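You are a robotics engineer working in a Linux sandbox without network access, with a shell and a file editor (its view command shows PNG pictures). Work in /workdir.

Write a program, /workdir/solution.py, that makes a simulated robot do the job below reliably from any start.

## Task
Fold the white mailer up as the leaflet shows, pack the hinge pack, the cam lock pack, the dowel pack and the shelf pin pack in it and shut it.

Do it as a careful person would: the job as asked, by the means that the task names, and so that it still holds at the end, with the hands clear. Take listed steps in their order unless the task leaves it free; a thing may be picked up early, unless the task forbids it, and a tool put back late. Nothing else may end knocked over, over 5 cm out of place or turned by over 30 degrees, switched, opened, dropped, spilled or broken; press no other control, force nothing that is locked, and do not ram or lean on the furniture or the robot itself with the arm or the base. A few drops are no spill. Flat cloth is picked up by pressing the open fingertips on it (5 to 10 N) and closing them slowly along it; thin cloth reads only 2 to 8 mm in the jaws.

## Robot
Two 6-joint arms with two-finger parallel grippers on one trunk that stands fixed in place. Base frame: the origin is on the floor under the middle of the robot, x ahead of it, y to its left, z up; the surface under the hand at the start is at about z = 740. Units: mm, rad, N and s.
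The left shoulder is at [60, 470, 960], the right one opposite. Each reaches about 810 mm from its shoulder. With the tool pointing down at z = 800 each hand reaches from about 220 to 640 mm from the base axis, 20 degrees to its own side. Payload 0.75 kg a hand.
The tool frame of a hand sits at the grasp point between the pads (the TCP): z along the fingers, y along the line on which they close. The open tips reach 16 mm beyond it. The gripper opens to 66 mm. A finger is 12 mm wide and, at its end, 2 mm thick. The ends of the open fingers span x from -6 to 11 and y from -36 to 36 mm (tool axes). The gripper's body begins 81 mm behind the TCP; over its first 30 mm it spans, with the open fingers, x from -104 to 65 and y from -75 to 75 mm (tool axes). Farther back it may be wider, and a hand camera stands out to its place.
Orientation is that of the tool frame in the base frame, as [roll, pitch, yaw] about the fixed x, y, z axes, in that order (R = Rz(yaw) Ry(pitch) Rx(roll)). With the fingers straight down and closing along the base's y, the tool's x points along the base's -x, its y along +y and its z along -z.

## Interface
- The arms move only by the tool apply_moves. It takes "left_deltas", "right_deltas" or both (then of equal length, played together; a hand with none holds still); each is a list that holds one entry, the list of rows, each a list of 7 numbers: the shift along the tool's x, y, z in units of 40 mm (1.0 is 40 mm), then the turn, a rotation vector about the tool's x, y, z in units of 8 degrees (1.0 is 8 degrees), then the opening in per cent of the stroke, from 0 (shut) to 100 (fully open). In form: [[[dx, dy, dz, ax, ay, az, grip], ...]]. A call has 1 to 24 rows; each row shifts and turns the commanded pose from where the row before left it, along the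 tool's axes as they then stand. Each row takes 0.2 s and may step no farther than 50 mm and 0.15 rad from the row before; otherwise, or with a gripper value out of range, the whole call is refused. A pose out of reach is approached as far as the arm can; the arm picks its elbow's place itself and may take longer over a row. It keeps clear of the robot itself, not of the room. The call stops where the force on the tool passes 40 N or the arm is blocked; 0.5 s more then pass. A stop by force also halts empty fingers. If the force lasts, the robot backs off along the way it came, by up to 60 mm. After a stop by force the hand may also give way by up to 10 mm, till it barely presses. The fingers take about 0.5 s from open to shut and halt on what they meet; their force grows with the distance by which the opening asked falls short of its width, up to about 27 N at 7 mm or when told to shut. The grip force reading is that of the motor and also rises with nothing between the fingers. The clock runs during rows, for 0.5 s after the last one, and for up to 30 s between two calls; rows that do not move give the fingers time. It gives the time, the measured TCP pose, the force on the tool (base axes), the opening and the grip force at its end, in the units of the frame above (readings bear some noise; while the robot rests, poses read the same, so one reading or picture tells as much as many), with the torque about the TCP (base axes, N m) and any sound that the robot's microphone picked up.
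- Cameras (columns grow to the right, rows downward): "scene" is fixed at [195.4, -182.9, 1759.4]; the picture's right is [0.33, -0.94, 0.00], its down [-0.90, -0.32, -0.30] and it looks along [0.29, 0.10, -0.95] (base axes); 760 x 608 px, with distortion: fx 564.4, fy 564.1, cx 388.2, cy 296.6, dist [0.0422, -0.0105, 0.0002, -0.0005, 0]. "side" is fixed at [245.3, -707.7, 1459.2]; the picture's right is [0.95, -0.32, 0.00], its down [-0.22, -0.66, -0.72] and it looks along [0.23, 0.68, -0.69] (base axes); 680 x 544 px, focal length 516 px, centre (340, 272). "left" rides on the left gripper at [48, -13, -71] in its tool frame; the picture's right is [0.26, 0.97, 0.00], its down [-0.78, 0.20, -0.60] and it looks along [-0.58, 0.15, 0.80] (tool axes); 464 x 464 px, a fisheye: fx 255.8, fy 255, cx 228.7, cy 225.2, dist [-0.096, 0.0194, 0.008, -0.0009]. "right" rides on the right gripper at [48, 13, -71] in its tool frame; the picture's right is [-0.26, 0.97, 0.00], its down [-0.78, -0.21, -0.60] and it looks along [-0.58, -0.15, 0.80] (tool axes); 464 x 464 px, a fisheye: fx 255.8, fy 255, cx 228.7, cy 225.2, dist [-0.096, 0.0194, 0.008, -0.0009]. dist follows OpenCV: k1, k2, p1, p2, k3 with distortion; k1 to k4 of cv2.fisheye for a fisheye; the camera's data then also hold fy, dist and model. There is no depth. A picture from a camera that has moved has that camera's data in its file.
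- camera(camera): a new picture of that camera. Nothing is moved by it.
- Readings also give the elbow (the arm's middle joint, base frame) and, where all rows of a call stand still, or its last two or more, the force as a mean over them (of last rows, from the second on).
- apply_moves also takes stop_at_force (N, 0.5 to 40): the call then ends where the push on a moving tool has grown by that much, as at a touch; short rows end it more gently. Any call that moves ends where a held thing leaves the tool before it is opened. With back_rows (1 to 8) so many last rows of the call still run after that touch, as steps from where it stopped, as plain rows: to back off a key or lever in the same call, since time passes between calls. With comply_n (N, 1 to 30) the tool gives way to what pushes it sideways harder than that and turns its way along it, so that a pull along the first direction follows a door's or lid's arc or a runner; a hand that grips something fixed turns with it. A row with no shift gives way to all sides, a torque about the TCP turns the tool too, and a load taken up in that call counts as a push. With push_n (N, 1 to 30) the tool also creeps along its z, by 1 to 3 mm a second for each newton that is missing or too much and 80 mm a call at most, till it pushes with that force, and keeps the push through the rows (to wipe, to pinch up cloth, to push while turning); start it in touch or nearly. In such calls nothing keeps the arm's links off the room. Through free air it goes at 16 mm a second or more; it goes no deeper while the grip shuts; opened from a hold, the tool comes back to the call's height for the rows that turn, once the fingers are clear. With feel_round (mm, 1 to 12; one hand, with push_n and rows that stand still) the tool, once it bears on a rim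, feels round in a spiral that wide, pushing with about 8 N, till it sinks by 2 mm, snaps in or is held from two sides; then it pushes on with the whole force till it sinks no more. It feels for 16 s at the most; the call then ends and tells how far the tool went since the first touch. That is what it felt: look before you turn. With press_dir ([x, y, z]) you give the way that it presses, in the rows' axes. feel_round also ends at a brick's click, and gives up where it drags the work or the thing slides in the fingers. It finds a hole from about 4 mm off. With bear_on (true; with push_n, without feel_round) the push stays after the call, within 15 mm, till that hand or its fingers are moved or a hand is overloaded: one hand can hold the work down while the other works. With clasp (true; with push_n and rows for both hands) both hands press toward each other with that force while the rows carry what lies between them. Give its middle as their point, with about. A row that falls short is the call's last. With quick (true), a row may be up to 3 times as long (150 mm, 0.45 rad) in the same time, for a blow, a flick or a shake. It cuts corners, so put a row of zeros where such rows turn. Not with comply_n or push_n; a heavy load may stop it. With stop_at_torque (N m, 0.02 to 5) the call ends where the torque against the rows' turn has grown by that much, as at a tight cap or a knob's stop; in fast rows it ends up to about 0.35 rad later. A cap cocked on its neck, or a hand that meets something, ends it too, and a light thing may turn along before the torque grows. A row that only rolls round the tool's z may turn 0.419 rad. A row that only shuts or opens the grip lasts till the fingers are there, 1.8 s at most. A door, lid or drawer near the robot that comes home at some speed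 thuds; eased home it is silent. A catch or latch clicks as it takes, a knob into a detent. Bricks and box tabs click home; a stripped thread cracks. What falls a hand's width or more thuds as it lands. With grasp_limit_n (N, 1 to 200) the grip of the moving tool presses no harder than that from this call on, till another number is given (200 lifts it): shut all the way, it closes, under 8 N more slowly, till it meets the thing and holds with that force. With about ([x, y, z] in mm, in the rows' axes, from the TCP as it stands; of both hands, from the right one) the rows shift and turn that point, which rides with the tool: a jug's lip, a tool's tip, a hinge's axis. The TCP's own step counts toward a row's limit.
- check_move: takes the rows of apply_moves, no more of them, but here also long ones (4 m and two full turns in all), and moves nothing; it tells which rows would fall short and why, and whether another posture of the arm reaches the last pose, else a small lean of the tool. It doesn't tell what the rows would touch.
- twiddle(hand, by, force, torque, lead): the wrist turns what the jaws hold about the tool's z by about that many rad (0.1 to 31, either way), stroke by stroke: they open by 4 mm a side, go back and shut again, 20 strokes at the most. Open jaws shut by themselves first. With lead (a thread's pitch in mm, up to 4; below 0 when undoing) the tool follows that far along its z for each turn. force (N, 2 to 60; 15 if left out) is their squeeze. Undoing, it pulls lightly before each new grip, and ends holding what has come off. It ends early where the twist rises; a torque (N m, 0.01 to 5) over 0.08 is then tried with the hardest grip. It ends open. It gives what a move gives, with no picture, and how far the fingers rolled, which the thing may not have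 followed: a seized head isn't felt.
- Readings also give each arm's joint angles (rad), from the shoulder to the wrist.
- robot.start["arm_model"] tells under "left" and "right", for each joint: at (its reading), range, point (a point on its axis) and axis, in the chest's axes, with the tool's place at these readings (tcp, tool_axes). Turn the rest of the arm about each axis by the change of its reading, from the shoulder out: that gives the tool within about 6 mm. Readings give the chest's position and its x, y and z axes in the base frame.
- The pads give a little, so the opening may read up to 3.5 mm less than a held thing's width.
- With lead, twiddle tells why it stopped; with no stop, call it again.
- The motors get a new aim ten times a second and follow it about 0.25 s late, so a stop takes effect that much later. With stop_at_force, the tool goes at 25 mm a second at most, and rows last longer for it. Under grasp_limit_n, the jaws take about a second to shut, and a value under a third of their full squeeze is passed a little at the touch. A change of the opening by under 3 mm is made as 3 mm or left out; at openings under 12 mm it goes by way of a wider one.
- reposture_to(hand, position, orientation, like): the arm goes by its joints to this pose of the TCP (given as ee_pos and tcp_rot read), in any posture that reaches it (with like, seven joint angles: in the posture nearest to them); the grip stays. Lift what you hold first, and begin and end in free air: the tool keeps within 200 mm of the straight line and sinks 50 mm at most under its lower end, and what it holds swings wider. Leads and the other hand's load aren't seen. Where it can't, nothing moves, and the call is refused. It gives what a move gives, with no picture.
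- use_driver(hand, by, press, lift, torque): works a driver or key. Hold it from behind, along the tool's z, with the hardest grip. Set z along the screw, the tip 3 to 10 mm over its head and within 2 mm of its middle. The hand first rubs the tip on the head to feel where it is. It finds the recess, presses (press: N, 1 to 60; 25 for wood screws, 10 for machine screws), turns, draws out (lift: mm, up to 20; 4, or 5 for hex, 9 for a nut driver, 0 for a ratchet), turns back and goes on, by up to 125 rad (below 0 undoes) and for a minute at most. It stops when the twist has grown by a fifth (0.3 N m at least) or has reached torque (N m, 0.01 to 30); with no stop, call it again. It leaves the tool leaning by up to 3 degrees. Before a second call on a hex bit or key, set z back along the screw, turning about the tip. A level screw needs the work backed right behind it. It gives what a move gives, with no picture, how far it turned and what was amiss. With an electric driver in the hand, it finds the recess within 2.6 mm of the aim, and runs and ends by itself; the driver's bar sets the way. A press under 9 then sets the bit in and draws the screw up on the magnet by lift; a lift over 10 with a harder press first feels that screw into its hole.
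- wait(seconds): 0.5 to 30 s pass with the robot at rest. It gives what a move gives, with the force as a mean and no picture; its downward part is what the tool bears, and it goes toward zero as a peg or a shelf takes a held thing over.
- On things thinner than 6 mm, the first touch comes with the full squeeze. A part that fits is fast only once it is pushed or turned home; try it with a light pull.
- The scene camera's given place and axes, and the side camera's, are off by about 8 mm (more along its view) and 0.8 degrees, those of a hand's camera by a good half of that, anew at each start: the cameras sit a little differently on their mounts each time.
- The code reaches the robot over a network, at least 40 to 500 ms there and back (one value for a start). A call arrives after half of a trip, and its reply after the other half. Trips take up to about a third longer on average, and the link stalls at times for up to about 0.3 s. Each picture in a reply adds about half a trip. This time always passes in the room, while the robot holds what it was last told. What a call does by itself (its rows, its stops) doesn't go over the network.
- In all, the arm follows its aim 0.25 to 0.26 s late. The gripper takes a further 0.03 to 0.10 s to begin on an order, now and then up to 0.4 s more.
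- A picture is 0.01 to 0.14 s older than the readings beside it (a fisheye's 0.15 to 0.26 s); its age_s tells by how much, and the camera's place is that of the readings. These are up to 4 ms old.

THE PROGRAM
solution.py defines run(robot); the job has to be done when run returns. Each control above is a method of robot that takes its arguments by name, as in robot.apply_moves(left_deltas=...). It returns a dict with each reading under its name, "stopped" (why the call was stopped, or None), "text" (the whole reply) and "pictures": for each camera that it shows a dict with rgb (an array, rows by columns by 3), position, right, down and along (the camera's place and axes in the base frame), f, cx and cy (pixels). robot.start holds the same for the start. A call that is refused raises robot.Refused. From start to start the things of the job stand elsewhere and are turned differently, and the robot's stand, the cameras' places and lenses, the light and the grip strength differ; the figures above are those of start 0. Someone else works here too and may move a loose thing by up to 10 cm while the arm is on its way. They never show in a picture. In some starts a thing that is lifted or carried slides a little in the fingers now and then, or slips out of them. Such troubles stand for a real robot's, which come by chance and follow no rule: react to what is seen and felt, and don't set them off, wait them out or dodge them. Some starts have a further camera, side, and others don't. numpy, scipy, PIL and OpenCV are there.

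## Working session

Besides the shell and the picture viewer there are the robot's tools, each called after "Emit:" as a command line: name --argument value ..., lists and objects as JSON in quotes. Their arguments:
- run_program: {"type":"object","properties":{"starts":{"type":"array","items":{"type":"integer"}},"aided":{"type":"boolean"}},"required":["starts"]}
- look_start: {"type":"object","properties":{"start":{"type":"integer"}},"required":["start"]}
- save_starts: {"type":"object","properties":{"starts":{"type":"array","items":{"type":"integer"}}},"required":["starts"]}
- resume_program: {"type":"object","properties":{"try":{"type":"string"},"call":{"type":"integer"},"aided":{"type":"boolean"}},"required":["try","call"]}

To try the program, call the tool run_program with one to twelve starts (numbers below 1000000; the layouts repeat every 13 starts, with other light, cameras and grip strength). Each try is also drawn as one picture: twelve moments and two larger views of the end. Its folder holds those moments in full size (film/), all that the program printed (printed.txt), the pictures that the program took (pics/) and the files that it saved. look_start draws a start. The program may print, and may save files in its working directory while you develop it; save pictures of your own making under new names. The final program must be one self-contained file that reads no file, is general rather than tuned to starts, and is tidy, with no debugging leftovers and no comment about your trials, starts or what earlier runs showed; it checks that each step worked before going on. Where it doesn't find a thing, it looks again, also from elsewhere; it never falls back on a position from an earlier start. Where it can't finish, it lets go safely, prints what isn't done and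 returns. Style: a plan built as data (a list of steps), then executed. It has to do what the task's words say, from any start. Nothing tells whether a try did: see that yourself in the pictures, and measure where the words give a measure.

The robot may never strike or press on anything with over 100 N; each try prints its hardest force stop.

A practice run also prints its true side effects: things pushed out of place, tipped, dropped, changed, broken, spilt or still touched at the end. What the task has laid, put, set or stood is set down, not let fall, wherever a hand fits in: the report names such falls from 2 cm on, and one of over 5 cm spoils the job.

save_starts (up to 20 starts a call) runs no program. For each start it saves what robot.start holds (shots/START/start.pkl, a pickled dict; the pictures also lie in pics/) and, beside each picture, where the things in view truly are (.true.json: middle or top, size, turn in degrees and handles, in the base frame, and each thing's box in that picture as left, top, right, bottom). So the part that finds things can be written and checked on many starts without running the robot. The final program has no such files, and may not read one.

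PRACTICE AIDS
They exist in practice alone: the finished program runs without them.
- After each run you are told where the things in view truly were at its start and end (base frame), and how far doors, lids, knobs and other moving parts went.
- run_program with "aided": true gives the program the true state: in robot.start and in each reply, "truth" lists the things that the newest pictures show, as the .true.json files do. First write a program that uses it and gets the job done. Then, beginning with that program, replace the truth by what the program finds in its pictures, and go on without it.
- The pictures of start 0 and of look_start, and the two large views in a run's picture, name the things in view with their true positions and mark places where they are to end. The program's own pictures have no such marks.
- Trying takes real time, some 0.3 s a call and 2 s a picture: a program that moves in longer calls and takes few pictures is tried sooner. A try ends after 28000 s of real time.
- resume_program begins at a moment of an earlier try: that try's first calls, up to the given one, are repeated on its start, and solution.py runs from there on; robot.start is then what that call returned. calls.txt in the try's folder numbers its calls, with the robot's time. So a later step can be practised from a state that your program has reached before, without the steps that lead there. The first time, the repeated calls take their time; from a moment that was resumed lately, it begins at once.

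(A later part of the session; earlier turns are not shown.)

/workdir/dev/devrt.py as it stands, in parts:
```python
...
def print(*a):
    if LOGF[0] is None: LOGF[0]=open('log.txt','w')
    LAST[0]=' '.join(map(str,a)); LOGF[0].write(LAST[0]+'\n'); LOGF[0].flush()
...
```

View /workdir/runs/091_start126/film.png

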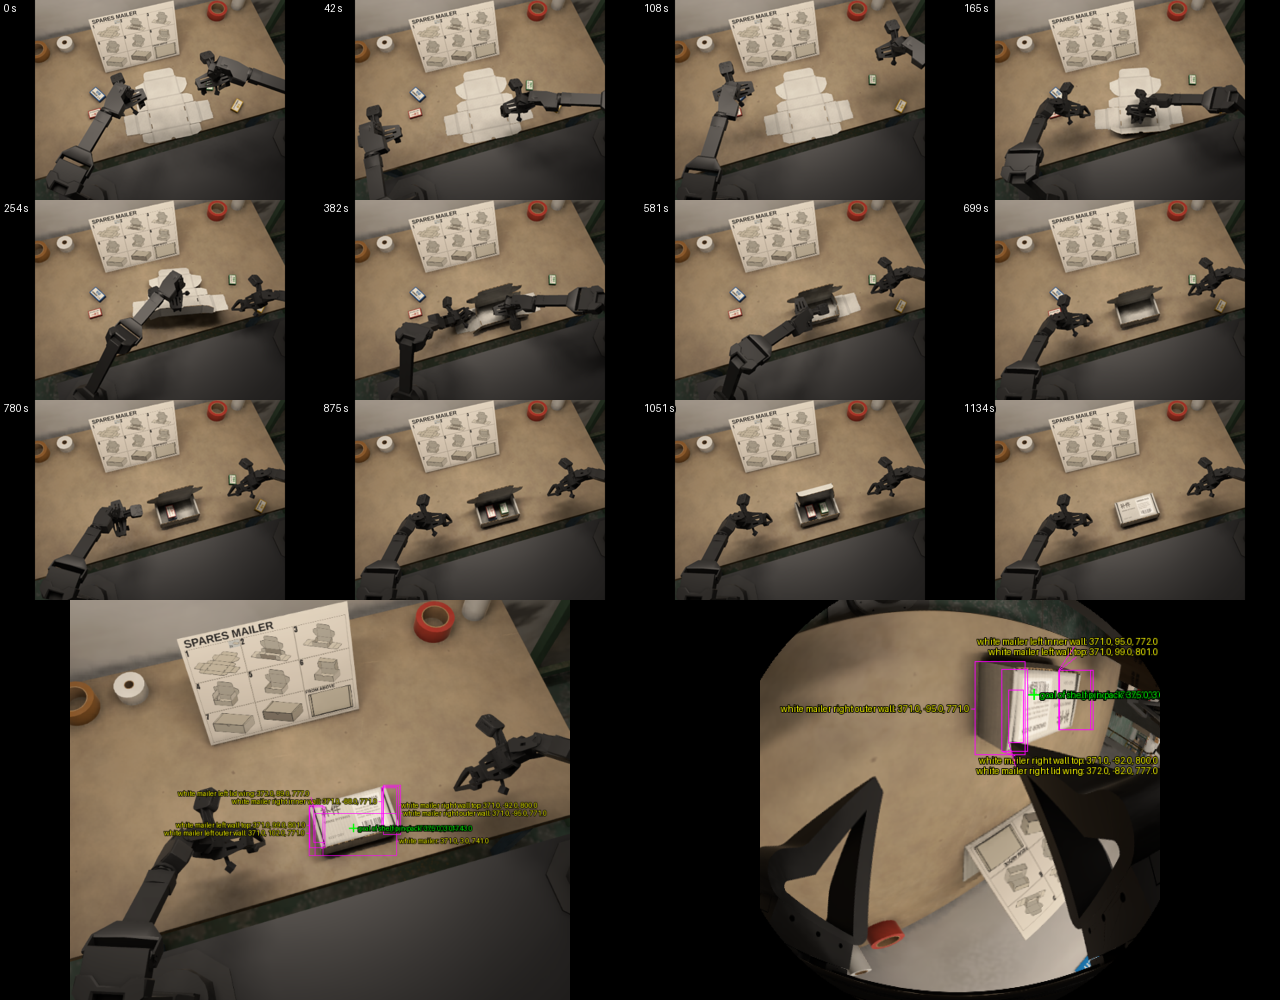

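View /workdir/runs/091_start131/film.png

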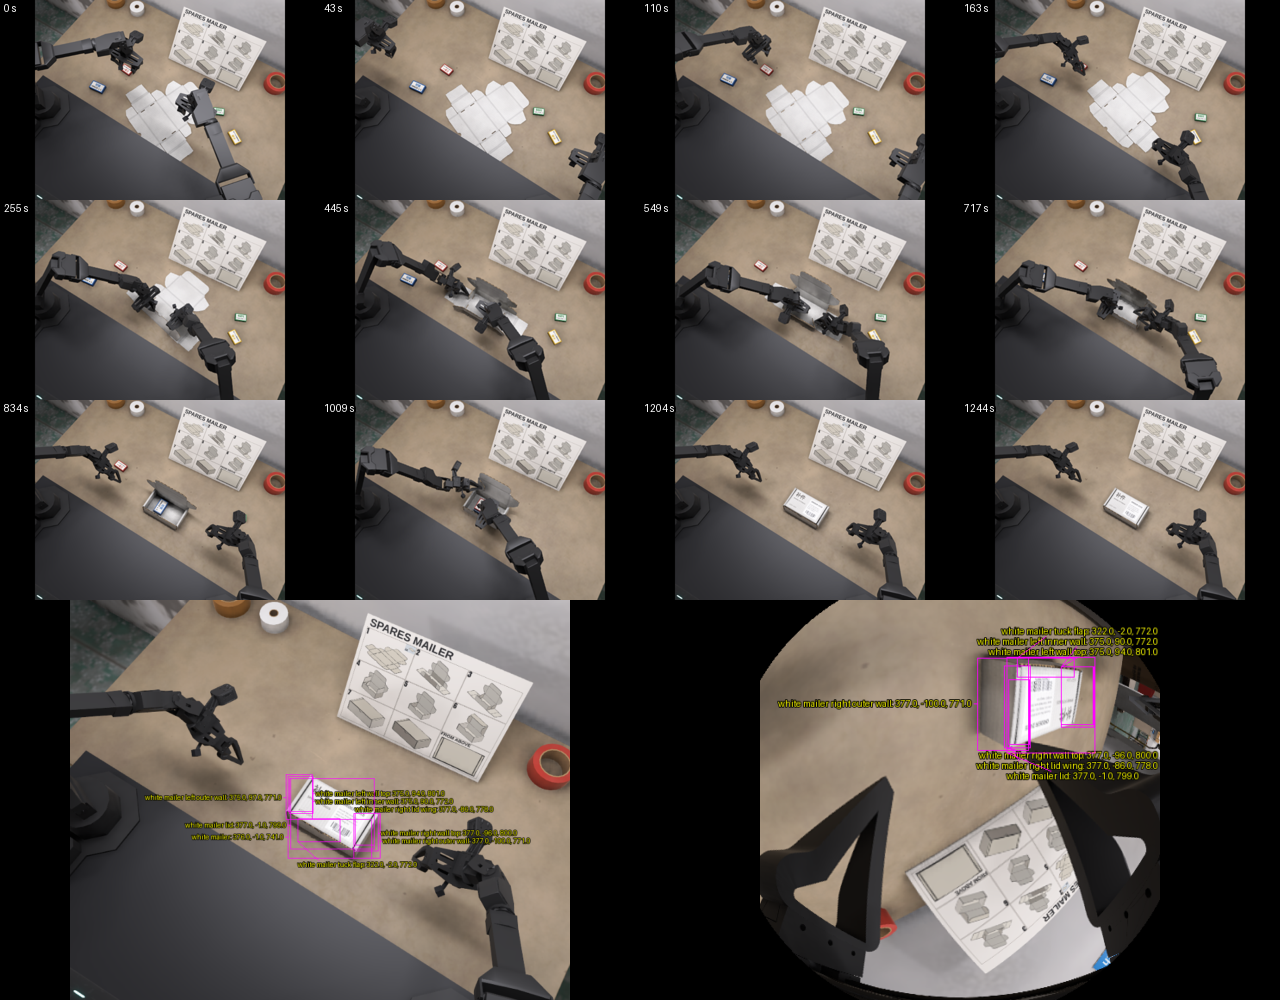

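View /workdir/runs/091_start133/film.png

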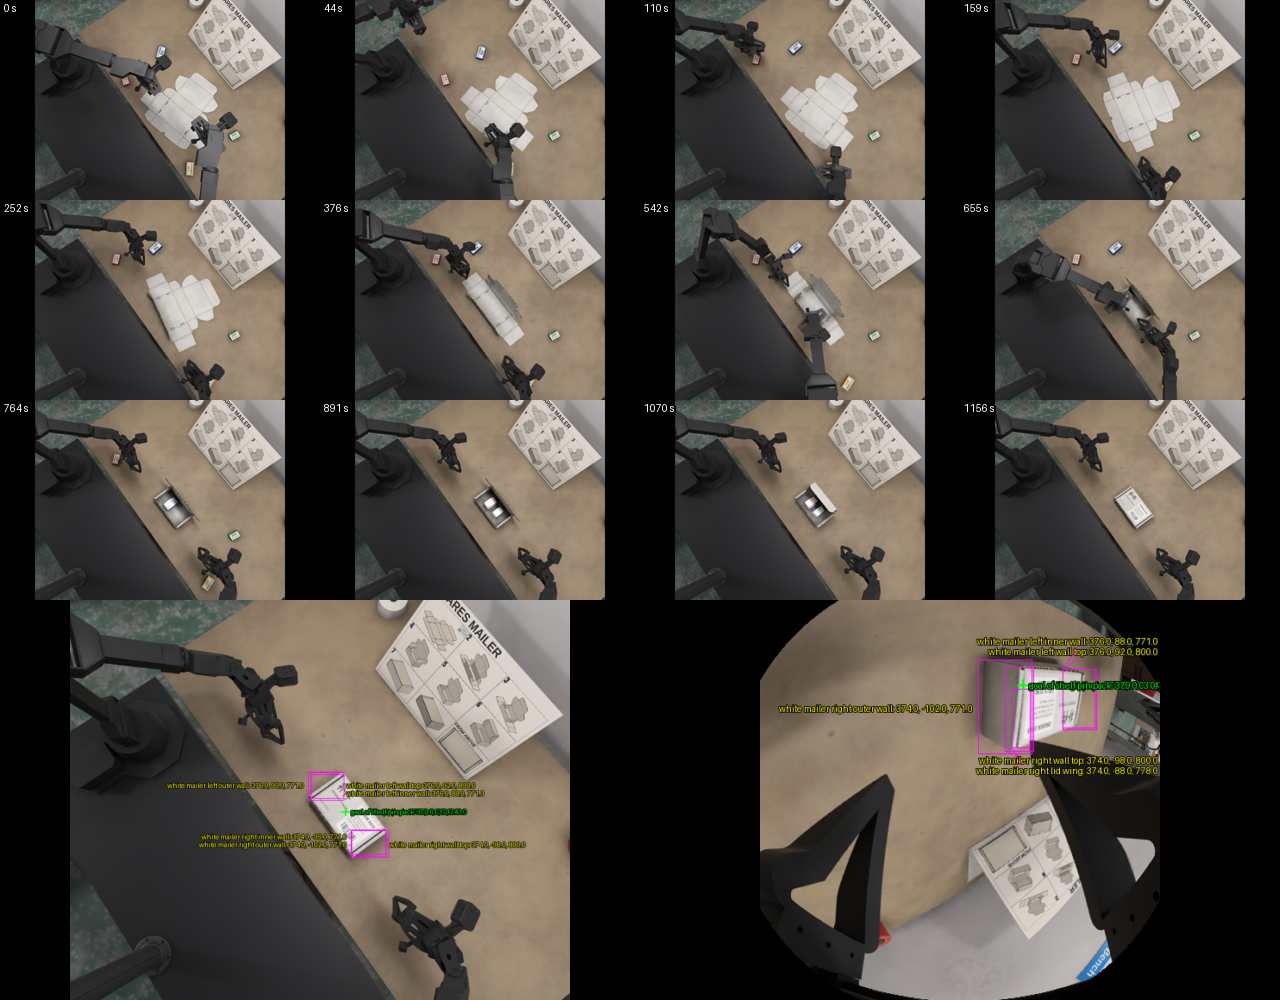

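```bash
cd /workdir; ls runs/091_start128 runs/091_start128/film; ls runs/091_start128/pics | wc -l; grep -n "reach" runs/091_start128/calls.txt | head; tail -5 runs/091_start128/calls.txt | cut -c1-250
```

```text
runs/091_start128:
calls.txt
film
film.png
pics
printed.txt
solution.py

runs/091_start128/film:
00_0s.png
01_42s.png
02_107s.png
03_155s.png
04_251s.png
05_437s.png
06_519s.png
07_696s.png
08_808s.png
09_945s.png
10_1137s.png
11_1172s.png
192
435 1171.0 s wait
436 1172.2 s apply_moves
437 1172.2 s camera
438 1172.3 s camera
439 1172.4 s camera
```

```bash
cd /workdir; sed -n 360,425p runs/091_start128/calls.txt | tr '\n' ';' ; echo; cat dev/motion.py
```

```text
360 1002.2 s apply_moves;361 1003.5 s apply_moves;362 1003.6 s camera;363 1003.7 s camera;364 1003.8 s camera;365 1012.8 s apply_moves;366 1019.0 s apply_moves;367 1019.8 s apply_moves;368 1020.7 s apply_moves;369 1023.3 s apply_moves;370 1028.8 s apply_moves;371 1034.0 s apply_moves;372 1040.6 s wait;373 1045.6 s apply_moves;374 1051.2 s apply_moves;375 1056.2 s apply_moves;376 1057.7 s apply_moves;377 1057.8 s camera;378 1057.9 s camera;379 1058.0 s camera;380 1064.4 s apply_moves;381 1065.3 s apply_moves;382 1066.1 s apply_moves;383 1067.1 s apply_moves;384 1067.9 s apply_moves;385 1072.8 s apply_moves;386 1074.6 s apply_moves;387 1076.0 s apply_moves;388 1076.9 s apply_moves;389 1078.1 s apply_moves;390 1079.3 s apply_moves;391 1080.5 s apply_moves;392 1081.3 s reposture_to;393 1082.5 s apply_moves;394 1083.7 s apply_moves;395 1086.0 s apply_moves;396 1088.8 s apply_moves;397 1089.6 s reposture_to;398 1090.7 s apply_moves;399 1090.8 s camera;400 1090.9 s camera;401 1091.0 s camera;402 1096.8 s apply_moves;403 1097.8 s apply_moves;404 1098.7 s apply_moves;405 1099.7 s apply_moves;406 1100.7 s apply_moves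;407 1105.9 s apply_moves;408 1108.7 s apply_moves;409 1110.0 s apply_moves;410 1111.4 s apply_moves;411 1112.6 s apply_moves;412 1114.2 s apply_moves;413 1115.6 s apply_moves;414 1116.8 s apply_moves;415 1118.2 s apply_moves;416 1120.0 s apply_moves;417 1121.9 s apply_moves;418 1123.1 s apply_moves;419 1124.7 s apply_moves;420 1126.7 s apply_moves;421 1128.1 s apply_moves;422 1132.7 s apply_moves;423 1135.5 s apply_moves;424 1137.1 s apply_moves;425 1137.1 s camera;
# ---------------------------------------------------------------- moving
TIP = np.array([2.8, 0.0, 16.0])
STIFFNESS = np.array([75.0, 250, 220, 25, 85, 15])
FRICTION = np.array([0.15, 0.95, 0.75, 0.04, 0.12, 0.06])
SOFTNESS = np.array([[0, 2.5, 2.6, 8, 14, 0], [3.5, 10.5, 7.7, 3.5, 2.5, 5.5]]).T / 1000
SOFTNESS_SPREAD = np.array([[1, 1, 1, 6, 8, 1], [1, 2.5, 2, 2, 1, 3]]).T / 1000

# A way point: the middle of the finger ends, the tool's axes, the opening in mm, mm per row to get there,
# and the force with which the fingers push on what they touch there.
Way = namedtuple('Way', 'p R grip pace push', defaults=(None, 30.0, (0.0, 0.0, 0.0)))


def backed(way, distance, pace=30.0):
    """The same pose, drawn back along the fingers."""
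    return Way(way.p - distance * way.R[:, 2], way.R, way.grip, pace)


def lifted(way, height, pace=30.0):
    return Way(way.p + height * UP, way.R, way.grip, pace)


def parked(hand):
    return Way(np.array([290.0, -480 * SIDE[hand], 985.0]), DOWN, 66.0, 40.0)


class Arm:
    """One arm, with what has been learnt about the errors of its readings and the softness of its joints."""

    def __init__(self, hand, start):
        self.hand = hand
        tool, view = pose_of(start, hand), View(start['pictures'][hand])
        self.given_mount = tool[1].T @ (view.p - tool[0]), tool[1].T @ view.R
        self.errors, self.clear = np.zeros(18), None
        self.command = tool
        self.reading = self.aim = joints_of(start, hand)
        self.drag, self.trim, self.push = np.zeros(6), np.zeros(6), np.zeros(3)
        self.softness, self.rests = SOFTNESS.copy(), []
        self.grip, self.lost = 66.0, True

    def tool(self, q, errors=None):
        e = self.errors if errors is None else errors
        p, R = fk(self.hand, q + e[:6])
        lean, base = rexp(e[9:12]), shoulder(self.hand)
        return lean @ (p - base) + base + e[6:9], lean @ R

    def mount(self, errors=None):
        return nudged(self.given_mount, (self.errors if errors is None else errors)[12:])

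    def camera(self, q, errors=None):
        (p, R), (m, M) = self.tool(q, errors), self.mount(errors)
        return p + R @ m, R @ M

    def tip(self, q=None):
        p, R = self.tool(self.reading if q is None else q)
        return Way(p + R @ TIP, R, self.grip)

    def joints(self, p, R):
        lean, base = rexp(self.errors[9:12]), shoulder(self.hand)
        return ik(self.hand, lean.T @ (p - R @ TIP - base - self.errors[6:9]) + base, lean.T @ R) - self.errors[:6]

    def room(self, p, R):
        """The smallest distance (rad) of any joint from its stop or of the wrist from lying straight."""
        q = self.joints(p, R)
        if np.linalg.norm(self.tip(q).p - p) > 0.5:
            return -1.0
        return min(np.min(q - Q_LOW), np.min(Q_HIGH - q), q[4] - 0.15)

    def learn_softness(self):
        """From a rest in free air: how far each joint sags under load and lags behind its command."""
        commanded = ik(self.hand, *self.command)
        self.rests.append((weight_torques(self.hand, self.reading), -self.drag, self.reading - commanded))
        load, lag, miss = np.transpose(self.rests, (1, 2, 0))
        for j in range(6):
            rows = np.vstack([np.column_stack([load[j], lag[j]]) / 0.002, np.diag(1 / SOFTNESS_SPREAD[j])])
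            wanted = np.r_[miss[j] / 0.002, SOFTNESS[j] / SOFTNESS_SPREAD[j]]
            self.softness[j] = np.linalg.lstsq(rows, wanted, rcond=None)[0]

    def restart(self):
        """After a stop the command is only known roughly, from where the arm has sagged to."""
        self.command = fk(self.hand, self.reading - self.softness[:, 0] * weight_torques(self.hand, self.reading))
        self.aim, self.drag, self.push, self.lost = self.reading, np.zeros(6), np.zeros(3), True

    def track(self, ways):
        """Joint angles, opening and push for each row along the way points. The wrist turns as its joints allow."""
        rows, last = [], self.tip(self.aim)._replace(push=self.push)
        for way in ways:
            grip = last.grip if way.grip is None else way.grip
            q0, q1 = self.joints(last.p, last.R), self.joints(way.p, way.R)
            turn = max(np.linalg.norm(rlog(last.R.T @ way.R)), 0.9 * np.max(np.abs(q1 - q0)[3:]))
            count = int(np.ceil(max(np.linalg.norm(way.p - last.p), 300 * turn, 1e-3) / way.pace))
            for u in np.arange(1, count + 1) / count:
                rows.append((self.joints(last.p + u * (way.p - last.p), self.tool(q0 + u * (q1 - q0))[1]), grip,
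                             (1 - u) * np.asarray(last.push) + u * np.asarray(way.push)))
            last = way._replace(grip=grip)
        return rows

    def row(self, q, grip, push):
        """The interface's row toward these joint angles, led by as much as weight, friction and push take away."""
        self.drag = np.clip(self.drag + (q - self.aim) / 0.0012, -1, 1)
        self.aim, self.grip, self.push = q, grip, push
        points, axes, p, R = chain(self.hand, q)
        torques = np.cross(axes, p + R @ TIP - points) @ push / 1000 + FRICTION * self.drag
        slack = np.maximum(self.softness[:, 1] - FRICTION / STIFFNESS, 0)
        lead = (torques / STIFFNESS + slack * np.clip(torques / FRICTION, -1, 1) + self.trim
                - self.softness[:, 0] * weight_torques(self.hand, q))
        p, R = fk(self.hand, np.clip(q + lead, Q_LOW, Q_HIGH))
        p0, R0 = self.command
        shift, turn = capped(R0.T @ (p - p0), 49), capped(rlog(R0.T @ R), 0.148)
        self.command = p0 + R0 @ shift, R0 @ rexp(turn)
        return [float(v) for v in (*(shift / 40), *(np.degrees(turn) / 8), np.clip(grip / 0.66, 0, 100))]


class Body:
    """Both arms and the cameras."""

    def __init__(self, robot):
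        self.robot, self.reply, self.clicks = robot, robot.start, 0
        self.arms = {hand: Arm(hand, robot.start) for hand in HANDS}
        self.fixed = {name: None for name in ('scene', 'side') if name in robot.start['pictures']}

    def call(self, control, **arguments):
        """Gives why the call ended early, or None."""
        try:
            self.reply = getattr(self.robot, control)(**arguments)
        except self.robot.Refused as refusal:
            stop = 'refused: %s' % refusal
        else:
            stop = self.reply['stopped'] or ('a pose is out of reach' if 'out of reach' in self.reply['text'] else None)
            self.clicks += sum(line.count('click') for line in self.reply['text'].splitlines() if 'heard' in line)
        for hand, arm in self.arms.items():
            arm.reading = joints_of(self.reply, hand)
            if stop:
                arm.restart()
        return stop

    def reposture(self, hand, way):
        """Goes by the joints, which also makes the commanded pose known."""
        arm = self.arms[hand]
        q = arm.joints(way.p, way.R)
        p, R = fk(hand, q)
        stop = self.call('reposture_to', hand=hand, position=p.tolist(), like=np.insert(q, 2, 0.0).tolist(),
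                         orientation=Rot.from_matrix(R).as_euler('xyz').tolist())
        if stop:
            raise Mishap(stop)
        arm.command, arm.aim, arm.drag, arm.lost = (p, R), q, np.zeros(6), False

    def move(self, ways, squeeze=None, carrying=False):
        """Takes hands along their way points. Unless something is being carried, card may slide out of the jaws."""
        tracks = {hand: self.arms[hand].track(path) for hand, path in ways.items()}
        options, slides_left = {} if squeeze is None else {'grasp_limit_n': squeeze}, 0 if carrying else 4
        while any(tracks.values()):
            rests = {hand: (arm.aim, arm.grip, arm.push) for hand, arm in self.arms.items()}
            count = min(24, max(map(len, tracks.values())))
            chunks = {hand: (track + [track[-1] if track else rests[hand]] * count)[:count]
                      for hand, track in tracks.items()}
            stop = self.call('apply_moves', **options, **{
                hand + '_deltas': [[self.arms[hand].row(*row) for row in chunk]] for hand, chunk in chunks.items()})
            if stop and not (slides_left and 'held thing' in stop):
                raise Mishap(stop)
            if stop:
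                slides_left -= 1
                done = int(re.search(r'row (\d+)|$', self.reply['text']).group(1) or count) - 1
                tracks = {hand: [chunks[hand][done]] * 2 + tracks[hand][done:] if hand in chunks else [rests[hand]] * 2
                          for hand in HANDS}
            else:
                tracks = {hand: track[count:] for hand, track in tracks.items()}

    def opening(self, hand):
        return self.reply[hand + '_opening']

    def look(self, camera):
        picture = self.robot.camera(camera=camera)['pictures'][camera]
        if camera in self.arms:
            arm = self.arms[camera]
            return View(picture, arm.camera(arm.reading), arm.clear)
        return View(picture, self.fixed[camera])

    def look_round(self):
        """Pictures of the table: from the fixed cameras, then from ever new places with the hands."""
        self.move({hand: [parked(hand)] for hand in HANDS})
        yield from map(self.look, self.fixed)
        for x, y, z in ((330.0, 470.0, 985.0), (460.0, 330.0, 1010.0), (300.0, 260.0, 1010.0)):
            self.move({hand: [Way(np.array([x, -y * SIDE[hand], z]), ry(-0.4) @ DOWN, 66.0, 40.0)] * 2
                       for hand in HANDS})
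            yield from map(self.look, HANDS)
```

```bash
cd /workdir; cat dev/job.py; cat dev/kin.py; cat dev/build.py
```

```text
# ---------------------------------------------------------------- working round the mailer
CHISEL = np.array([(x, y, 0) for x in (-5.0, 5.0) for y in (0.0, 2.0)])
ASKEW, SQUARE = Mailer(350, 0, np.radians(-104)), Mailer(370, 0, np.radians(-90))


class Side:
    """The mailer as one hand sees it: x outward on that hand's side, y toward the lid, z above the table."""

    def __init__(self, mailer, hand):
        self.origin = np.array([mailer.x, mailer.y, TABLE])
        self.axes = rz(mailer.yaw) @ np.diag([SIDE[hand], 1.0, 1.0])

    def way(self, point, wrist, camera, grip=0.0, finger=None, pace=30.0, press=None, force=0.0):
        """Brings the finger ends, or the end of the finger on one side, to a point. With press, it is the
        corner that leads in that direction, and the hand pushes that way with the force."""
        R = aimed(-self.axes @ np.asarray(wrist, float), self.axes @ np.asarray(camera, float))
        p, push = self.origin + self.axes @ np.asarray(point, float), np.zeros(3)
        signs = (1, -1) if finger is None else (np.sign(R[:, 1] @ self.axes @ np.asarray(finger, float)),)
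        if finger is not None:
            p = p - R[:, 1] * signs[0] * grip / 2
        if press is not None:
            direction = self.axes @ unit(press)
            p = p - direction * max(np.max(CHISEL * [1, s, 1] @ R.T @ direction) for s in signs)
            push = force * direction
        return Way(p, R, grip, pace, push)

    def place_of(self, way):
        return (way.p - self.origin) @ self.axes

    def spatula(self, point, elevation, turn, pace=10.0, press=None, force=0.0):
        """The lower finger of the open hand, held flat."""
        wrist = leaning(90 - elevation, heading(turn))
        return self.way(point, wrist, np.cross(wrist, UP), 60.0, -UP, pace, press, force)


def on_panel(panel, folds, x, y, face=-1.0):
    """A point on a panel's outer (-1) or inner (1) face as a hand's side sees it, and the direction into the card."""
    shape = Mailer(0, 0, 0, folds)
    return shape.at((x, y, face * CARD / 2), panel) - TABLE * UP, shape.along(UP, panel)


class Job:
    """What is known of the mailer and the packs, and the moves that all steps share."""

    def __init__(self, robot):
        self.body, self.mailer, self.attempt = Body(robot), None, 0
        self.locked, self.fallen, self.placed = set(), set(), set()
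        self.packs, self.spots, self.stowed, self.astray = {}, {}, {}, None

    def side(self, hand):
        return Side(self.mailer, hand)

    def fold(self, name):
        return self.mailer.folds[name]

    def go_both(self, doing, ways, **options):
        try:
            self.body.move(ways, **options)
        except Mishap as mishap:
            raise Mishap('%s: %s' % (doing, mishap)) from None

    def go(self, doing, hand, ways, **options):
        self.go_both(doing, {hand: ways}, **options)

    def follow(self, doing, hand, ways):
        """Goes from way point to way point against an unknown load, making up for what the arm gives."""
        arm = self.body.arms[hand]
        try:
            for way in ways:
                self.go(doing, hand, [way])
                arm.trim = np.clip(arm.trim + 0.7 * (arm.aim - arm.reading), -0.04, 0.04)
        finally:
            arm.trim = np.zeros(6)

    def dwell(self, seconds):
        self.body.call('wait', seconds=seconds)

    def here(self, hand):
        arm = self.body.arms[hand]
        return arm.tip(arm.aim)

    def ready(self, hand):
        """Beside the mailer, where the hand camera sees it."""
        if self.mailer and self.mailer.lies_at(SQUARE, 130, 25):
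            way = self.side(hand).way((250, -30, 150), leaning(36, (1, -0.15, 0)), (0.3, -1, 0), None, pace=40)
            if self.body.arms[hand].room(way.p, way.R) > 0.05:
                return way
        return parked(hand)

    def toward(self, hand, way):
        """The way to a pose; a wrist that has far to turn does so beside the mailer."""
        arm = self.body.arms[hand]
        if np.max(np.abs(arm.joints(way.p, way.R) - arm.aim)[3:]) < 1.3:
            return [way]
        return self.away(hand, self.here(hand))[:1] + [way._replace(p=self.ready(hand).p, pace=40), way]

    def travel(self, hand, way):
        """The way to a pose above the table, over everything that lies on it."""
        now = self.here(hand)
        if np.linalg.norm(now.p - way.p) < 40 and np.linalg.norm(rlog(now.R.T @ way.R)) < 0.6:
            return [way]
        return [lifted(now, max(TABLE + 120 - now.p[2], 0)), lifted(way, max(TABLE + 120 - way.p[2], 0), 40), way]

    def away(self, hand, way):
        ready = self.ready(hand)
        return [ready._replace(R=way.R), ready]

    def hold(self, hand, point, wrist, camera=-BACK, force=20.0, above=10.0, grip=0.0, level=CARD):
        """Pins the card to the table with the finger ends."""
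        on, now = self.side(hand).way((*point, level), wrist, camera, grip, pace=5, press=-UP), self.here(hand)
        if np.any(self.body.arms[hand].push):
            way_in = [now, backed(now, 10, 10), lifted(backed(now, 10), 50), lifted(on, 60)]
        else:
            way_in = self.toward(hand, backed(on, 120, 40))
        bearing = [on._replace(push=-UP * force / 2), on._replace(push=-UP * force)]
        self.go('hold', hand, way_in + [lifted(on, above), on] + bearing)

    def let_go(self, hand):
        on = self.here(hand)
        self.go('let go', hand, [on, backed(on, 10, 10), backed(on, 120)] + self.away(hand, on))

    def retreat(self):
        """Lets go of everything and draws both hands back."""
        for hand in HANDS:
            opened = self.here(hand)._replace(grip=min(self.body.opening(hand) + 24, 66.0))
            with suppress(Mishap):
                self.go('let go', hand, [opened] * 3, squeeze=200)
        for hand in HANDS:
            on = self.here(hand)
            for way in (backed(on, 20, 10), backed(on, 90), *self.away(hand, on)):
                with suppress(Mishap):
                    self.go('draw back', hand, [way])
            self.body.reposture(hand, self.ready(hand))

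    def observe(self, hopes=None):
        """Looks at the mailer from above and from both sides. hopes: the folds worked on. Gives the pictures."""
        hopes = {**({'lid': self.fold('lid')} if self.fold('back') > 20 else {}), **(hopes or {})}
        for stand, reach, degrees in ((self.ready, 21, 8), (parked, 120, 40), (self.ready, 21, 8)):
            self.go_both('look', {hand: [stand(hand)._replace(grip=66.0)] * 3 for hand in HANDS})
            views = [self.body.look(camera) for camera in ('scene',) + HANDS]
            mailer, clarity = follow_mailer(views, self.mailer, hopes, reach, degrees, self.locked)
            if clarity >= LEAST_CLARITY:
                self.mailer = mailer
                if stand is not parked:
                    break
        else:
            raise Unfinished('the mailer cannot be made out')
        for hand, arm in self.body.arms.items():
            if arm.lost:
                self.body.reposture(hand, self.ready(hand))
        return views

# ---------------------------------------------------------------- geometry
OUT, BACK, UP = np.eye(3)
DOWN = np.diag([-1.0, 1.0, -1.0])


def rz(a):
    c, s = np.cos(a), np.sin(a)
    return np.array([[c, -s, 0], [s, c, 0], [0, 0, 1.0]])


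def ry(a):
    c, s = np.cos(a), np.sin(a)
    return np.array([[c, 0, s], [0, 1.0, 0], [-s, 0, c]])


def rx(a):
    c, s = np.cos(a), np.sin(a)
    return np.array([[1.0, 0, 0], [0, c, -s], [0, s, c]])


def rexp(v):
    return cv2.Rodrigues(np.array(v, float))[0]


def rlog(R):
    return Rot.from_matrix(R).as_rotvec()


def unit(v):
    v = np.asarray(v, float)
    return v / np.linalg.norm(v)


def capped(v, length):
    return v * min(1, length / (np.linalg.norm(v) + 1e-9))


def nudged(pose, x):
    """A pose, shifted by the first three numbers and turned by the next three."""
    return pose[0] + x[:3], rexp(x[3:6]) @ pose[1]


def pose_gap(a, b):
    return np.r_[a[0] - b[0], rlog(a[1] @ b[1].T)]


def aimed(toward, camera_side):
    """Tool axes with the fingers along one direction and the hand camera (tool x) toward another."""
    z = unit(toward)
    x = unit(np.asarray(camera_side, float) - z * np.dot(camera_side, z))
    return np.column_stack([x, np.cross(z, x), z])


def leaning(degrees, toward):
    """The direction from the finger ends to the wrist, so far from upright."""
    a = np.radians(degrees)
    return np.cos(a) * UP + np.sin(a) * unit(toward)


def heading(degrees):
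    return rz(np.radians(degrees)) @ OUT


# ---------------------------------------------------------------- the arms' joints
HANDS = ('left', 'right')
OTHER = {'left': 'right', 'right': 'left'}
SIDE = {'left': -1.0, 'right': 1.0}
UPPER_ARM = np.array([59.6, 0.0, 300.0])
FOREARM, HAND = 300.0, 199.8
Q_LOW = np.array([-3.054, -1.815, 0.035, -3.054, -1.832, -3.054])
Q_HIGH = np.array([3.054, 1.221, 3.106, 3.054, 2.199, 3.054])


def shoulder(hand):
    return np.array([60.0, -470.0 * SIDE[hand], 960.0])


def chain(hand, q):
    """Points on the six joint axes, the axes, and the tool's pose."""
    s = SIDE[hand]
    R1 = rz(s * q[0])
    R2 = R1 @ ry(q[1])
    R3 = R2 @ ry(q[2])
    R4 = R3 @ rz(s * q[3])
    R5 = R4 @ ry(q[4])
    R6 = R5 @ rz(s * q[5])
    S = shoulder(hand)
    E = S + R2 @ UPPER_ARM
    W = E + R3[:, 2] * FOREARM
    points = np.array([S, S, E, W, W, W])
    axes = np.array([s * R1[:, 2], R1[:, 1], R1[:, 1], s * R3[:, 2], R4[:, 1], s * R5[:, 2]])
    return points, axes, W + R6[:, 2] * HAND, R6


def fk(hand, q):
    return chain(hand, q)[2:]


def weight_torques(hand, q):
    """About how hard the arm's own weight loads each joint (N m)."""
    points, axes, p, R = chain(hand, q)
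    S, E, W = points[[0, 2, 3]]
    links = (0.8, S + 0.7 * (E - S), 2), (0.75, E + 0.55 * (W - E), 4), (1.0, p + R @ [-12, 0, -110], 6)
    torques = np.zeros(6)
    for mass, middle, joints in links:
        torques[:joints] += np.sum(axes * np.cross(middle - points, [0, 0, -0.00981 * mass]), 1)[:joints]
    return torques


def ik(hand, p, R):
    """Elbow-up, wrist-down joint angles for a tool pose (the nearest ones if it is out of reach)."""
    s = SIDE[hand]
    w = np.asarray(p, float) - R[:, 2] * HAND - shoulder(hand)
    azimuth = np.arctan2(w[1], w[0])
    r, d = np.hypot(w[0], w[1]), np.linalg.norm(w)
    a, bend = np.linalg.norm(UPPER_ARM), np.arctan2(UPPER_ARM[0], UPPER_ARM[2])
    elbow = np.arccos(np.clip((d * d - a * a - FOREARM ** 2) / (2 * a * FOREARM), -1, 1))
    lift = np.arctan2(r, w[2]) - np.arctan2(FOREARM * np.sin(elbow), a + FOREARM * np.cos(elbow)) - bend
    elbow += bend
    M = (rz(azimuth) @ ry(lift + elbow)).T @ R
    return np.array([s * azimuth, lift, elbow, s * np.arctan2(M[1, 2], M[0, 2]),
                     np.arccos(np.clip(M[2, 2], -1, 1)), s * np.arctan2(M[2, 1], -M[2, 0])])


def joints_of(reply, hand):
    return np.delete(np.array(reply[hand + '_joint angles'], float), 2)


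def pose_of(reply, hand):
    return (np.array(reply[hand + '_ee_pos'], float),
            Rot.from_euler('xyz', reply[hand + '_tcp_rot']).as_matrix())

import sys,pickle,base64,zlib,glob
# usage: build.py final | build.py exp.py [run step]
D='/workdir/dev/'
mods='head kin cam mailer vision track packs motion calib job steps carry lid plan'.split()
src=''.join(open(D+m+'.py').read().strip('\n')+'\n\n\n' for m in mods).rstrip('\n')+'\n'
if sys.argv[1]!='final':
    res=None
    if len(sys.argv)>2:
        f=glob.glob(f'/workdir/runs/{sys.argv[2]}*/ck_{sys.argv[3]}.pkl'); assert len(f)==1,f
        raw=open(f[0],'rb').read(); res=base64.b64encode(raw).decode(); print('resume',f[0].split('/')[-2],'call',pickle.loads(zlib.decompress(raw))['n'])
    src+=open(D+'devrt.py').read()+f'RESUME={res!r}\n'+open(D+sys.argv[1]).read()
compile(src,'s','exec'); open('/workdir/solution.py','w').write(src); print(len(src.splitlines()),'lines')
```

```bash
cd /workdir; cat > solution.py <<'E'
def run(robot):
    print(robot.start['text'][:2500])
E
```

```text
(no output)
```

Emit:
resume_program --try "091_start128" --call 385

```text
start 128: the program ran to its end; ended at 1073 s after 0 calls; force stops 0; side effects: sp mailer left roll is still touched; picture: runs/092_start128/film.png
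truly, at the start (base frame, mm): white mailer middle [318.0, 57.0, 741.0], turned -115.0 degrees; hinge pack middle [585.0, 295.0, 751.0], turned -37.0 degrees; white mailer inside top [322.0, 55.0, 743.0], turned -115.0 degrees; cam lock pack middle [372.0, 356.0, 749.0], turned 152.0 degrees; dowel pack middle [240.0, -283.0, 749.0], turned 128.0 degrees; shelf pin pack middle [572.0, -230.0, 748.0], turned -81.0 degrees; white mailer right back ear middle [344.0, -87.0, 741.0], turned to 0.0 degrees (shut 90.0, open 0.0); white mailer right outer wall middle [264.0, -59.0, 741.0], turned to -0.0 degrees (shut 90.0, open 0.0); white mailer right lid wing middle [427.0, -114.0, 741.0], turned to 0.0 degrees (shut 90.0, open 0.0); white mailer right wall top middle [250.0, -89.0, 741.0], turned to 0.0 degrees (shut 90.0, open 0.0); white mailer right inner wall middle [236.0, -118.0, 741.0], turned to 0.0 degrees (shut 90.0, open 0.0); white mailer back wall middle [396.0, 20.0, 741.0], turned to -0.0 degrees (shut 90.0, open 0.0); white mailer lid middle [472.0, -15.0, 741.0], turned to -0.0 degrees (shut 90.0, open 0.0); white mailer right front ear middle [190.0, -15.0, 741.0], turned to -0.0 degrees (shut 90.0, open 0.0); white mailer left wall top middle [386.0, 203.0, 741.0], turned to 0.0 degrees (shut 90.0, open 0.0); white mailer left inner wall middle [400.0, 232.0, 741.0], turned to 0.0 degrees (shut 90.0, open 0.0)
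truly, at the end (base frame, mm): white mailer middle [375.0, 1.0, 741.0], turned -90.0 degrees; hinge pack middle [381.0, 32.0, 754.0], turned 0.0 degrees; white mailer inside top [379.0, 1.0, 743.0], turned -90.0 degrees; cam lock pack middle [373.0, 34.0, 774.0], turned 0.0 degrees; dowel pack middle [379.0, -32.0, 752.0], turned -2.0 degrees; shelf pin pack middle [378.0, -29.0, 769.0], turned 179.0 degrees; white mailer left wall top middle [375.0, 96.0, 801.0], turned to 88.4 degrees (shut 90.0, open 0.0); white mailer tuck flap middle [416.0, 1.0, 927.0], turned to 51.3 degrees (shut 90.0, open 0.0); white mailer left outer wall middle [375.0, 99.0, 771.0], turned to 89.5 degrees (shut 90.0, open 0.0); white mailer left inner wall middle [375.0, 92.0, 772.0], turned to 90.9 degrees (shut 90.0, open 0.0); white mailer left front ear middle [344.0, 96.0, 769.0], turned to 89.5 degrees (shut 90.0, open 0.0); white mailer left back ear middle [407.0, 96.0, 770.0], turned to 89.5 degrees (shut 90.0, open 0.0); white mailer left lid wing middle [413.0, 86.0, 857.0], turned to 93.1 degrees (shut 90.0, open 0.0); white mailer lid middle [434.0, 1.0, 855.0], turned to -1.2 degrees (shut 90.0, open 0.0); white mailer front wall middle [319.0, 0.0, 771.0], turned to 90.8 degrees (shut 90.0, open 0.0); white mailer back wall middle [432.0, 1.0, 771.0], turned to 89.3 degrees (shut 90.0, open 0.0)
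truly, parts that move: white mailer right back ear turns from 90 (shut) to 0 (open) degrees: 0 at the start, -1.1 to 133.9 on the way, 89.5 at the end; white mailer right outer wall turns from 90 (shut) to 0 (open) degrees: -0 at the start, -0 to 90.4 on the way, 89.5 at the end; white mailer right lid wing turns from 90 (shut) to 0 (open) degrees: 0 at the start, 0 to 162.7 on the way, 95.7 at the end; white mailer right wall top turns from 90 (shut) to 0 (open) degrees: 0 at the start, 0 to 98.9 on the way, 93.5 at the end; white mailer right inner wall turns from 90 (shut) to 0 (open) degrees: 0 at the start, 0 to 108.3 on the way, 85.8 at the end; white mailer back wall turns from 90 (shut) to 0 (open) degrees: -0 at the start, -0 to 89.5 on the way, 89.3 at the end; white mailer lid turns from 90 (shut) to 0 (open) degrees: -0 at the start, -9.9 to 21 on the way, -1.2 at the end; white mailer right front ear turns from 90 (shut) to 0 (open) degrees: -0 at the start, -14.2 to 138.2 on the way, 89.5 at the end
time: 1072.8
left_ee_pos: [371.4, 110.7, 817.5]
left_tcp_rot: [-2.363, 0.0, -3.094]
left_ft_force: [0.2, -1.2, 15.7]
left_torque: [-0.18, 0.09, 0.07]
left_opening: 0.0
left_grip_force: 22.0
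left_joint angles: [0.623, 0.485, 0.0, 2.0, 1.41, 0.592, -0.539]
left_elbow: [217.0, 358.2, 1198.1]
right_ee_pos: [430.3, 22.9, 970.4]
right_tcp_rot: [3.093, 0.319, -1.644]
right_ft_force: [-4.5, -6.3, -0.1]
right_torque: [0.04, 0.02, 0.04]
right_opening: 42.0
right_grip_force: 0.0
right_joint angles: [0.853, 0.977, 0.0, 0.318, 0.23, 1.616, -0.616]
right_elbow: [246.0, -258.0, 1078.0]
right hand out of reach, approached as far as the arm can: row 21 (row 21: the arm is stretched; short by 3.0 mm and 0.0 rad)
right joints allow a turn about the tool's z of: [3.665, -2.443]
chest position: [0.0, -0.0, 960.1]
chest axes: [[1.0, 0.0, 0.0002], [0.0, 1.0, 0.0001], [-0.0002, -0.0001, 1.0]]
```

```bash
cd /workdir; cp old/final_e.py solution.py
```

```text
(no output)
```

```bash
cd /workdir; cat dev/devrt.py dev/whole.py; cat tmp/ed.py; grep -n "def lies_at" -A6 dev/mailer.py; grep -n "def bring_mailer" -A32 dev/steps.py
```

```text
# development runtime (not part of the final program)
import pickle, base64, time, zlib, traceback
np.set_printoptions(suppress=True,precision=1,linewidth=200)
say=print; LOGF=[None]; SPY=[None]; FINE=[0]; LAST=['']
def print(*a):
    if LOGF[0] is None: LOGF[0]=open('log.txt','w')
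    LAST[0]=' '.join(map(str,a)); LOGF[0].write(LAST[0]+'\n'); LOGF[0].flush()
NAMES={'front wall':'front','back wall':'back','lid':'lid','tuck flap':'flap',**{h+a:h+b for h in HANDS for a,b in ((' front ear',' front ear'),(' back ear',' back ear'),(' outer wall',' outer'),(' wall top',' top'),(' inner wall',' inner'),(' lid wing',' wing'))}}
def short(k): return k if k in('lid','flap','front','back') else ''.join(w[0] for w in k.split())
class Spy:
    def __init__(s,robot,n=0): s.r=robot; s.n=n; s.start=robot.start; s.Refused=robot.Refused; s.truth={}; s.all={}; s.job=None; s.tag=''; s.time=0
    def __getattr__(s,k):
        f=getattr(s.r,k)
        def g(**a):
            r=f(**a); s.n+=1; s.time=r.get('time',s.time)
            if r.get('truth') is not None: s.truth={t['name'].replace('white mailer ',''):t for t in r['truth']}; s.all.update(s.truth)
            if k=='camera' and s.job is not None:
                c=a['camera']; b=s.job.body; pic=dict(r['pictures'][c]); pic['rgb']=cv2.imencode('.png',pic['rgb'])[1]
                pickle.dump(dict(n=s.n,tag=s.tag,cam=c,pic=pic,truth=s.truth,pose=b.arms[c].camera(b.arms[c].reading) if c in HANDS else b.fixed[c],mailer=flat(s.job.mailer),
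                    tips={h:tuple(b.arms[h].tip()) for h in HANDS},open={h:b.reply[h+'_opening'] for h in HANDS}),open('pics.pkl','ab'))
            elif k!='camera' and k!='check_move':
                extra=[l for l in r['text'].splitlines() if not re.match(r"^(time|(left|right)_(ee_pos|tcp_rot|ft_force|mean force|torque|opening|grip_force|joint angles|elbow)|(left|right) joints allow a turn about the tool's z of|chest position|chest axes|stops so far): [-0-9.,\[\] e]*$",l)]
                extra=[l for l in extra if not l.startswith('stops so far')]
                if extra: print('   [%d]'%s.n,extra)
            return r
        return g
def flat(o):
    if isinstance(o,Way): return ('@Way',[flat(v) for v in o])
    if isinstance(o,Pack): return ('@Pack',list(o))
    if isinstance(o,dict): return {k:flat(v) for k,v in o.items()}
    if isinstance(o,list): return [flat(v) for v in o]
    if type(o).__name__ in('Body','Arm','Mailer','Job'): return ('@'+type(o).__name__,flat(o.__dict__))
    return o
def unflat(o):
    if isinstance(o,tuple) and len(o)==2 and isinstance(o[0],str) and o[0][0]=='@':
        C=globals()[o[0][1:]]
        if C in (Way,Pack): return C(*[unflat(v) for v in o[1]])
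        x=C.__new__(C); x.__dict__.update(unflat(o[1])); return x
    if isinstance(o,dict): return {k:unflat(v) for k,v in o.items()}
    if isinstance(o,list): return [unflat(v) for v in o]
    return o
def ckpt(job,number):
    b=job.body; r,rep=b.robot,b.reply; b.robot=None; b.reply={k:v for k,v in rep.items() if k not in('pictures','truth')}
    open('ck_%s.pkl'%number,'wb').write(zlib.compress(pickle.dumps(dict(n=SPY[0].n,job=flat(job),done=number)))); b.robot,b.reply=r,rep
def tr(T=None):
    T=SPY[0].truth if T is None else T; m=T.get('white mailer')
    return (('M[%d %d %d] %d t%s '%(*m['centre'],m['yaw'],m['tilt'])) if m else '')+' '.join(('%s=%.1f' if FINE[0] else '%s=%.0f')%(short(NAMES[k]),t['now']) for k,t in sorted(T.items()) if k in NAMES and (abs(t['now'])>1.6))
def rep(job,tag,hands):
    b=job.body; p,R=job.mailer.frame(); s=''
    for h in hands:
        a=b.arms[h]; t=a.tip().p
        s+=' | %s %s e%s F%s o%.0f'%(h[0],(R.T@(t-p)+[0,0,CARD/2]).round(),(R.T@(t-a.tip(a.aim).p)).round(),(R.T@np.array(b.reply[h+'_ft_force'])).round(),b.reply[h+'_opening'])
    print('%d %s%s  %s'%(SPY[0].n,tag,re.sub(r'\.(?=[\] ])','',s),tr()))
def look(job,*cams): return [job.body.look(c) for c in cams if c in HANDS or c in job.body.fixed]
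PEEK={}
_go=Job.go_both
SPLIT=set()
def go(job,doing,moves,**o):
    hs=[h for h in HANDS if h in moves]
    if doing in SPLIT and len(hs)==1 and len(moves[hs[0]])>1:
        for w in moves[hs[0]]: go(job,doing,{hs[0]:[w]},**o)
        return
    try: _go(job,doing,moves,**o)
    finally:
        if doing!='look': rep(job,doing,[h for h in HANDS if h in moves])
    if doing in PEEK: SPY[0].tag=doing; look(job,*PEEK[doing])
Job.go_both=go
_follow=follow_mailer
def follow_mailer(views,before,hopes,*a):
    t=time.process_time(); M,c=_follow(views,before,hopes,*a); T=SPY[0].all; m=T.get('white mailer'); s=''
    if m: s='off(%.0f %.0f %.1f)'%(M.x-m['centre'][0],M.y-m['centre'][1],np.degrees(M.yaw)-m['yaw'])+(' TILT%d'%m['tilt'] if m['tilt'] else '')
    tf={NAMES[k]:t['now'] for k,t in T.items() if k in NAMES}
    s+=' '+' '.join('%s=%.0f%s'%(short(k),f,'' if k not in tf else '/%.0f%s'%(tf[k],'!' if abs(f-tf[k])>7 else '')) for k,f in M.folds.items() if k in hopes or abs(f-tf.get(k,f))>7)
    print('  see %d c%.2f M(%.0f %.0f %.0f) %s'%(SPY[0].n,c,M.x,M.y,np.degrees(M.yaw),s)); return M,c
_observe=Job.observe
def observe(job,hopes=None):
    SPY[0].all={}; SPY[0].tag='see'; r=_observe(job,hopes); SPY[0].tag=''; return r
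Job.observe=observe
def begin(robot):
    if RESUME:
        c=pickle.loads(zlib.decompress(base64.b64decode(RESUME))); spy=Spy(robot,c['n']); job=unflat(c['job']); job.body.robot=spy; relock(job); first=c['done']+1
    else:
        spy=Spy(robot); job=Job(spy); first=0
    spy.job=job; SPY[0]=spy; return job,first
def relock(job):
    job.__dict__.setdefault('spots',{}); job.__dict__.setdefault('astray',None); job.__dict__.setdefault('placed',set()); job.__dict__.setdefault('fallen',set())
    if not hasattr(job,'locked'):
        job.locked=set()
        for h in HANDS:
            if job.fold(h+' inner')>80:
                sq={**dict.fromkeys([h+p for p in (' outer',' top',' inner',' front ear',' back ear')],90.),'front':90.,'back':90.}; job.locked.update(sq); job.mailer=job.mailer.folded(sq)
def packs_text(job):
    T=SPY[0].all; s=''
    for n,p in job.packs.items():
        if n in job.stowed: p=job.stowed[n]; s+=' %s:IN(%.0f %.0f %.0f l%.0f s%.2f)'%(n[0],p.x,p.y,np.degrees(p.yaw),p.level,p.score)
        elif p: s+=' %s:(%.0f %.0f %.0f s%.2f)'%(n[0],p.x,p.y,np.degrees(p.yaw),p.score)
        if n in T: s+='T%s%s'%(np.array(T[n]['centre'],int),' TILT' if T[n].get('tilt') else '')
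    return s
def run(robot):
    job,first=begin(robot)
    try:
        for number,step in list(enumerate(PLAN))[first:LAST_STEP+1]:
            carry_out(job,step); ckpt(job,number)
            print('@%d %s: call %d, %d s, attempts %d%s'%(number,step.what,SPY[0].n,SPY[0].time,job.attempt+1,packs_text(job) if 'pack' in step.what or 'room' in step.what else ''))
        after(job)
    except (Mishap,Unfinished) as e:
        print('UNFINISHED at',number,step.what,e)
    except Exception: print(" | ".join(l.strip() for l in traceback.format_exc().splitlines() if not set(l)<=set(" ~^"))[-420:])
    say(LAST[0][:200])
def after(job): pass
LAST_STEP=99

def edit(module, *pairs):
    f='/workdir/dev/%s.py'%module; s=open(f).read()
    for a,b in zip(pairs[::2],pairs[1::2]):
        assert s.count(a)==1,(module,s.count(a),a)
        s=s.replace(a,b)
    open(f,'w').write(s)
61:    def lies_at(self, other, mm, degrees):
62-        return np.hypot(self.x - other.x, self.y - other.y) <= mm and abs(self.yaw - other.yaw) <= np.radians(degrees)
63-
64-    def frames(self):
65-        """For each panel, the shift and turn that take blank coordinates on it to the room."""
66-        frames = {'bottom': (np.array([self.x, self.y, TABLE + CARD / 2]), rz(self.yaw))}
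67-        for panel, (parent, (u, v), (du, dv), _) in list(PANELS.items())[1:]:
92:def bring_mailer(job, goal):
93-    """Moves the mailer to where the hands can work on it, unless it lies there."""
94-    moves_left = 4
95-    while not job.mailer.lies_at(goal, 17, 7):
96-        if not moves_left:
97-            raise Mishap('the mailer would not move to its place')
98-        moves_left -= 1
99-        (slide_blank if job.fold('front') < 70 else shift_mailer)(job, goal)
100-        job.observe()
101-
102-
103-# ---------------------------------------------------------------- folding the tray
104-def catch_ear(job, hand, hover):
105-    """Bends a flat front ear up so that it keeps a gap beneath it: one finger presses on the wall beside it,
106-    the other closes on its cut edge, hovering just above the table, and the hand tilts about the first."""
107-    side = job.side(hand)
108-
109-    def way(degrees, width=66.0, grip=66.0, push=0.0, pace=8.0):
110-        astride = side.way((85, -79, CARD), leaning(-degrees, OUT), -BACK, width, -OUT, pace, -UP, push)
111-        return astride._replace(grip=grip)
112-
113-    for level in np.degrees((hover + np.array([0, 0.8, 1.6]) - CARD) / 66):
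114-        job.go('over the ear', hand, [lifted(way(level), 60, 40), lifted(way(level), 8), way(level, pace=4),
115-                                      way(level, push=7), way(level, push=14)])
116-        if job.body.reply[hand + '_torque'] @ np.cross(side.axes @ OUT, UP) <= 0:
117-            break
118-        job.go('off the table', hand, [way(level), lifted(way(level), 8)])
119-    job.go('close on the ear', hand, [way(level, 62, 52, 14)] + [way(level, 59, 52, 14)] * 4, squeeze=6)
120-    width = job.body.opening(hand)
121-    job.go('tilt', hand, [way(8, width, 52, 14, 6), way(32, width - 1, 50, 14, 12)])
122-    job.go('off the ear', hand, [way(32, width, 58, 4), way(32), way(32), lifted(way(16), 25, 20), lifted(way(0), 60)],
123-           squeeze=200)
124-
```

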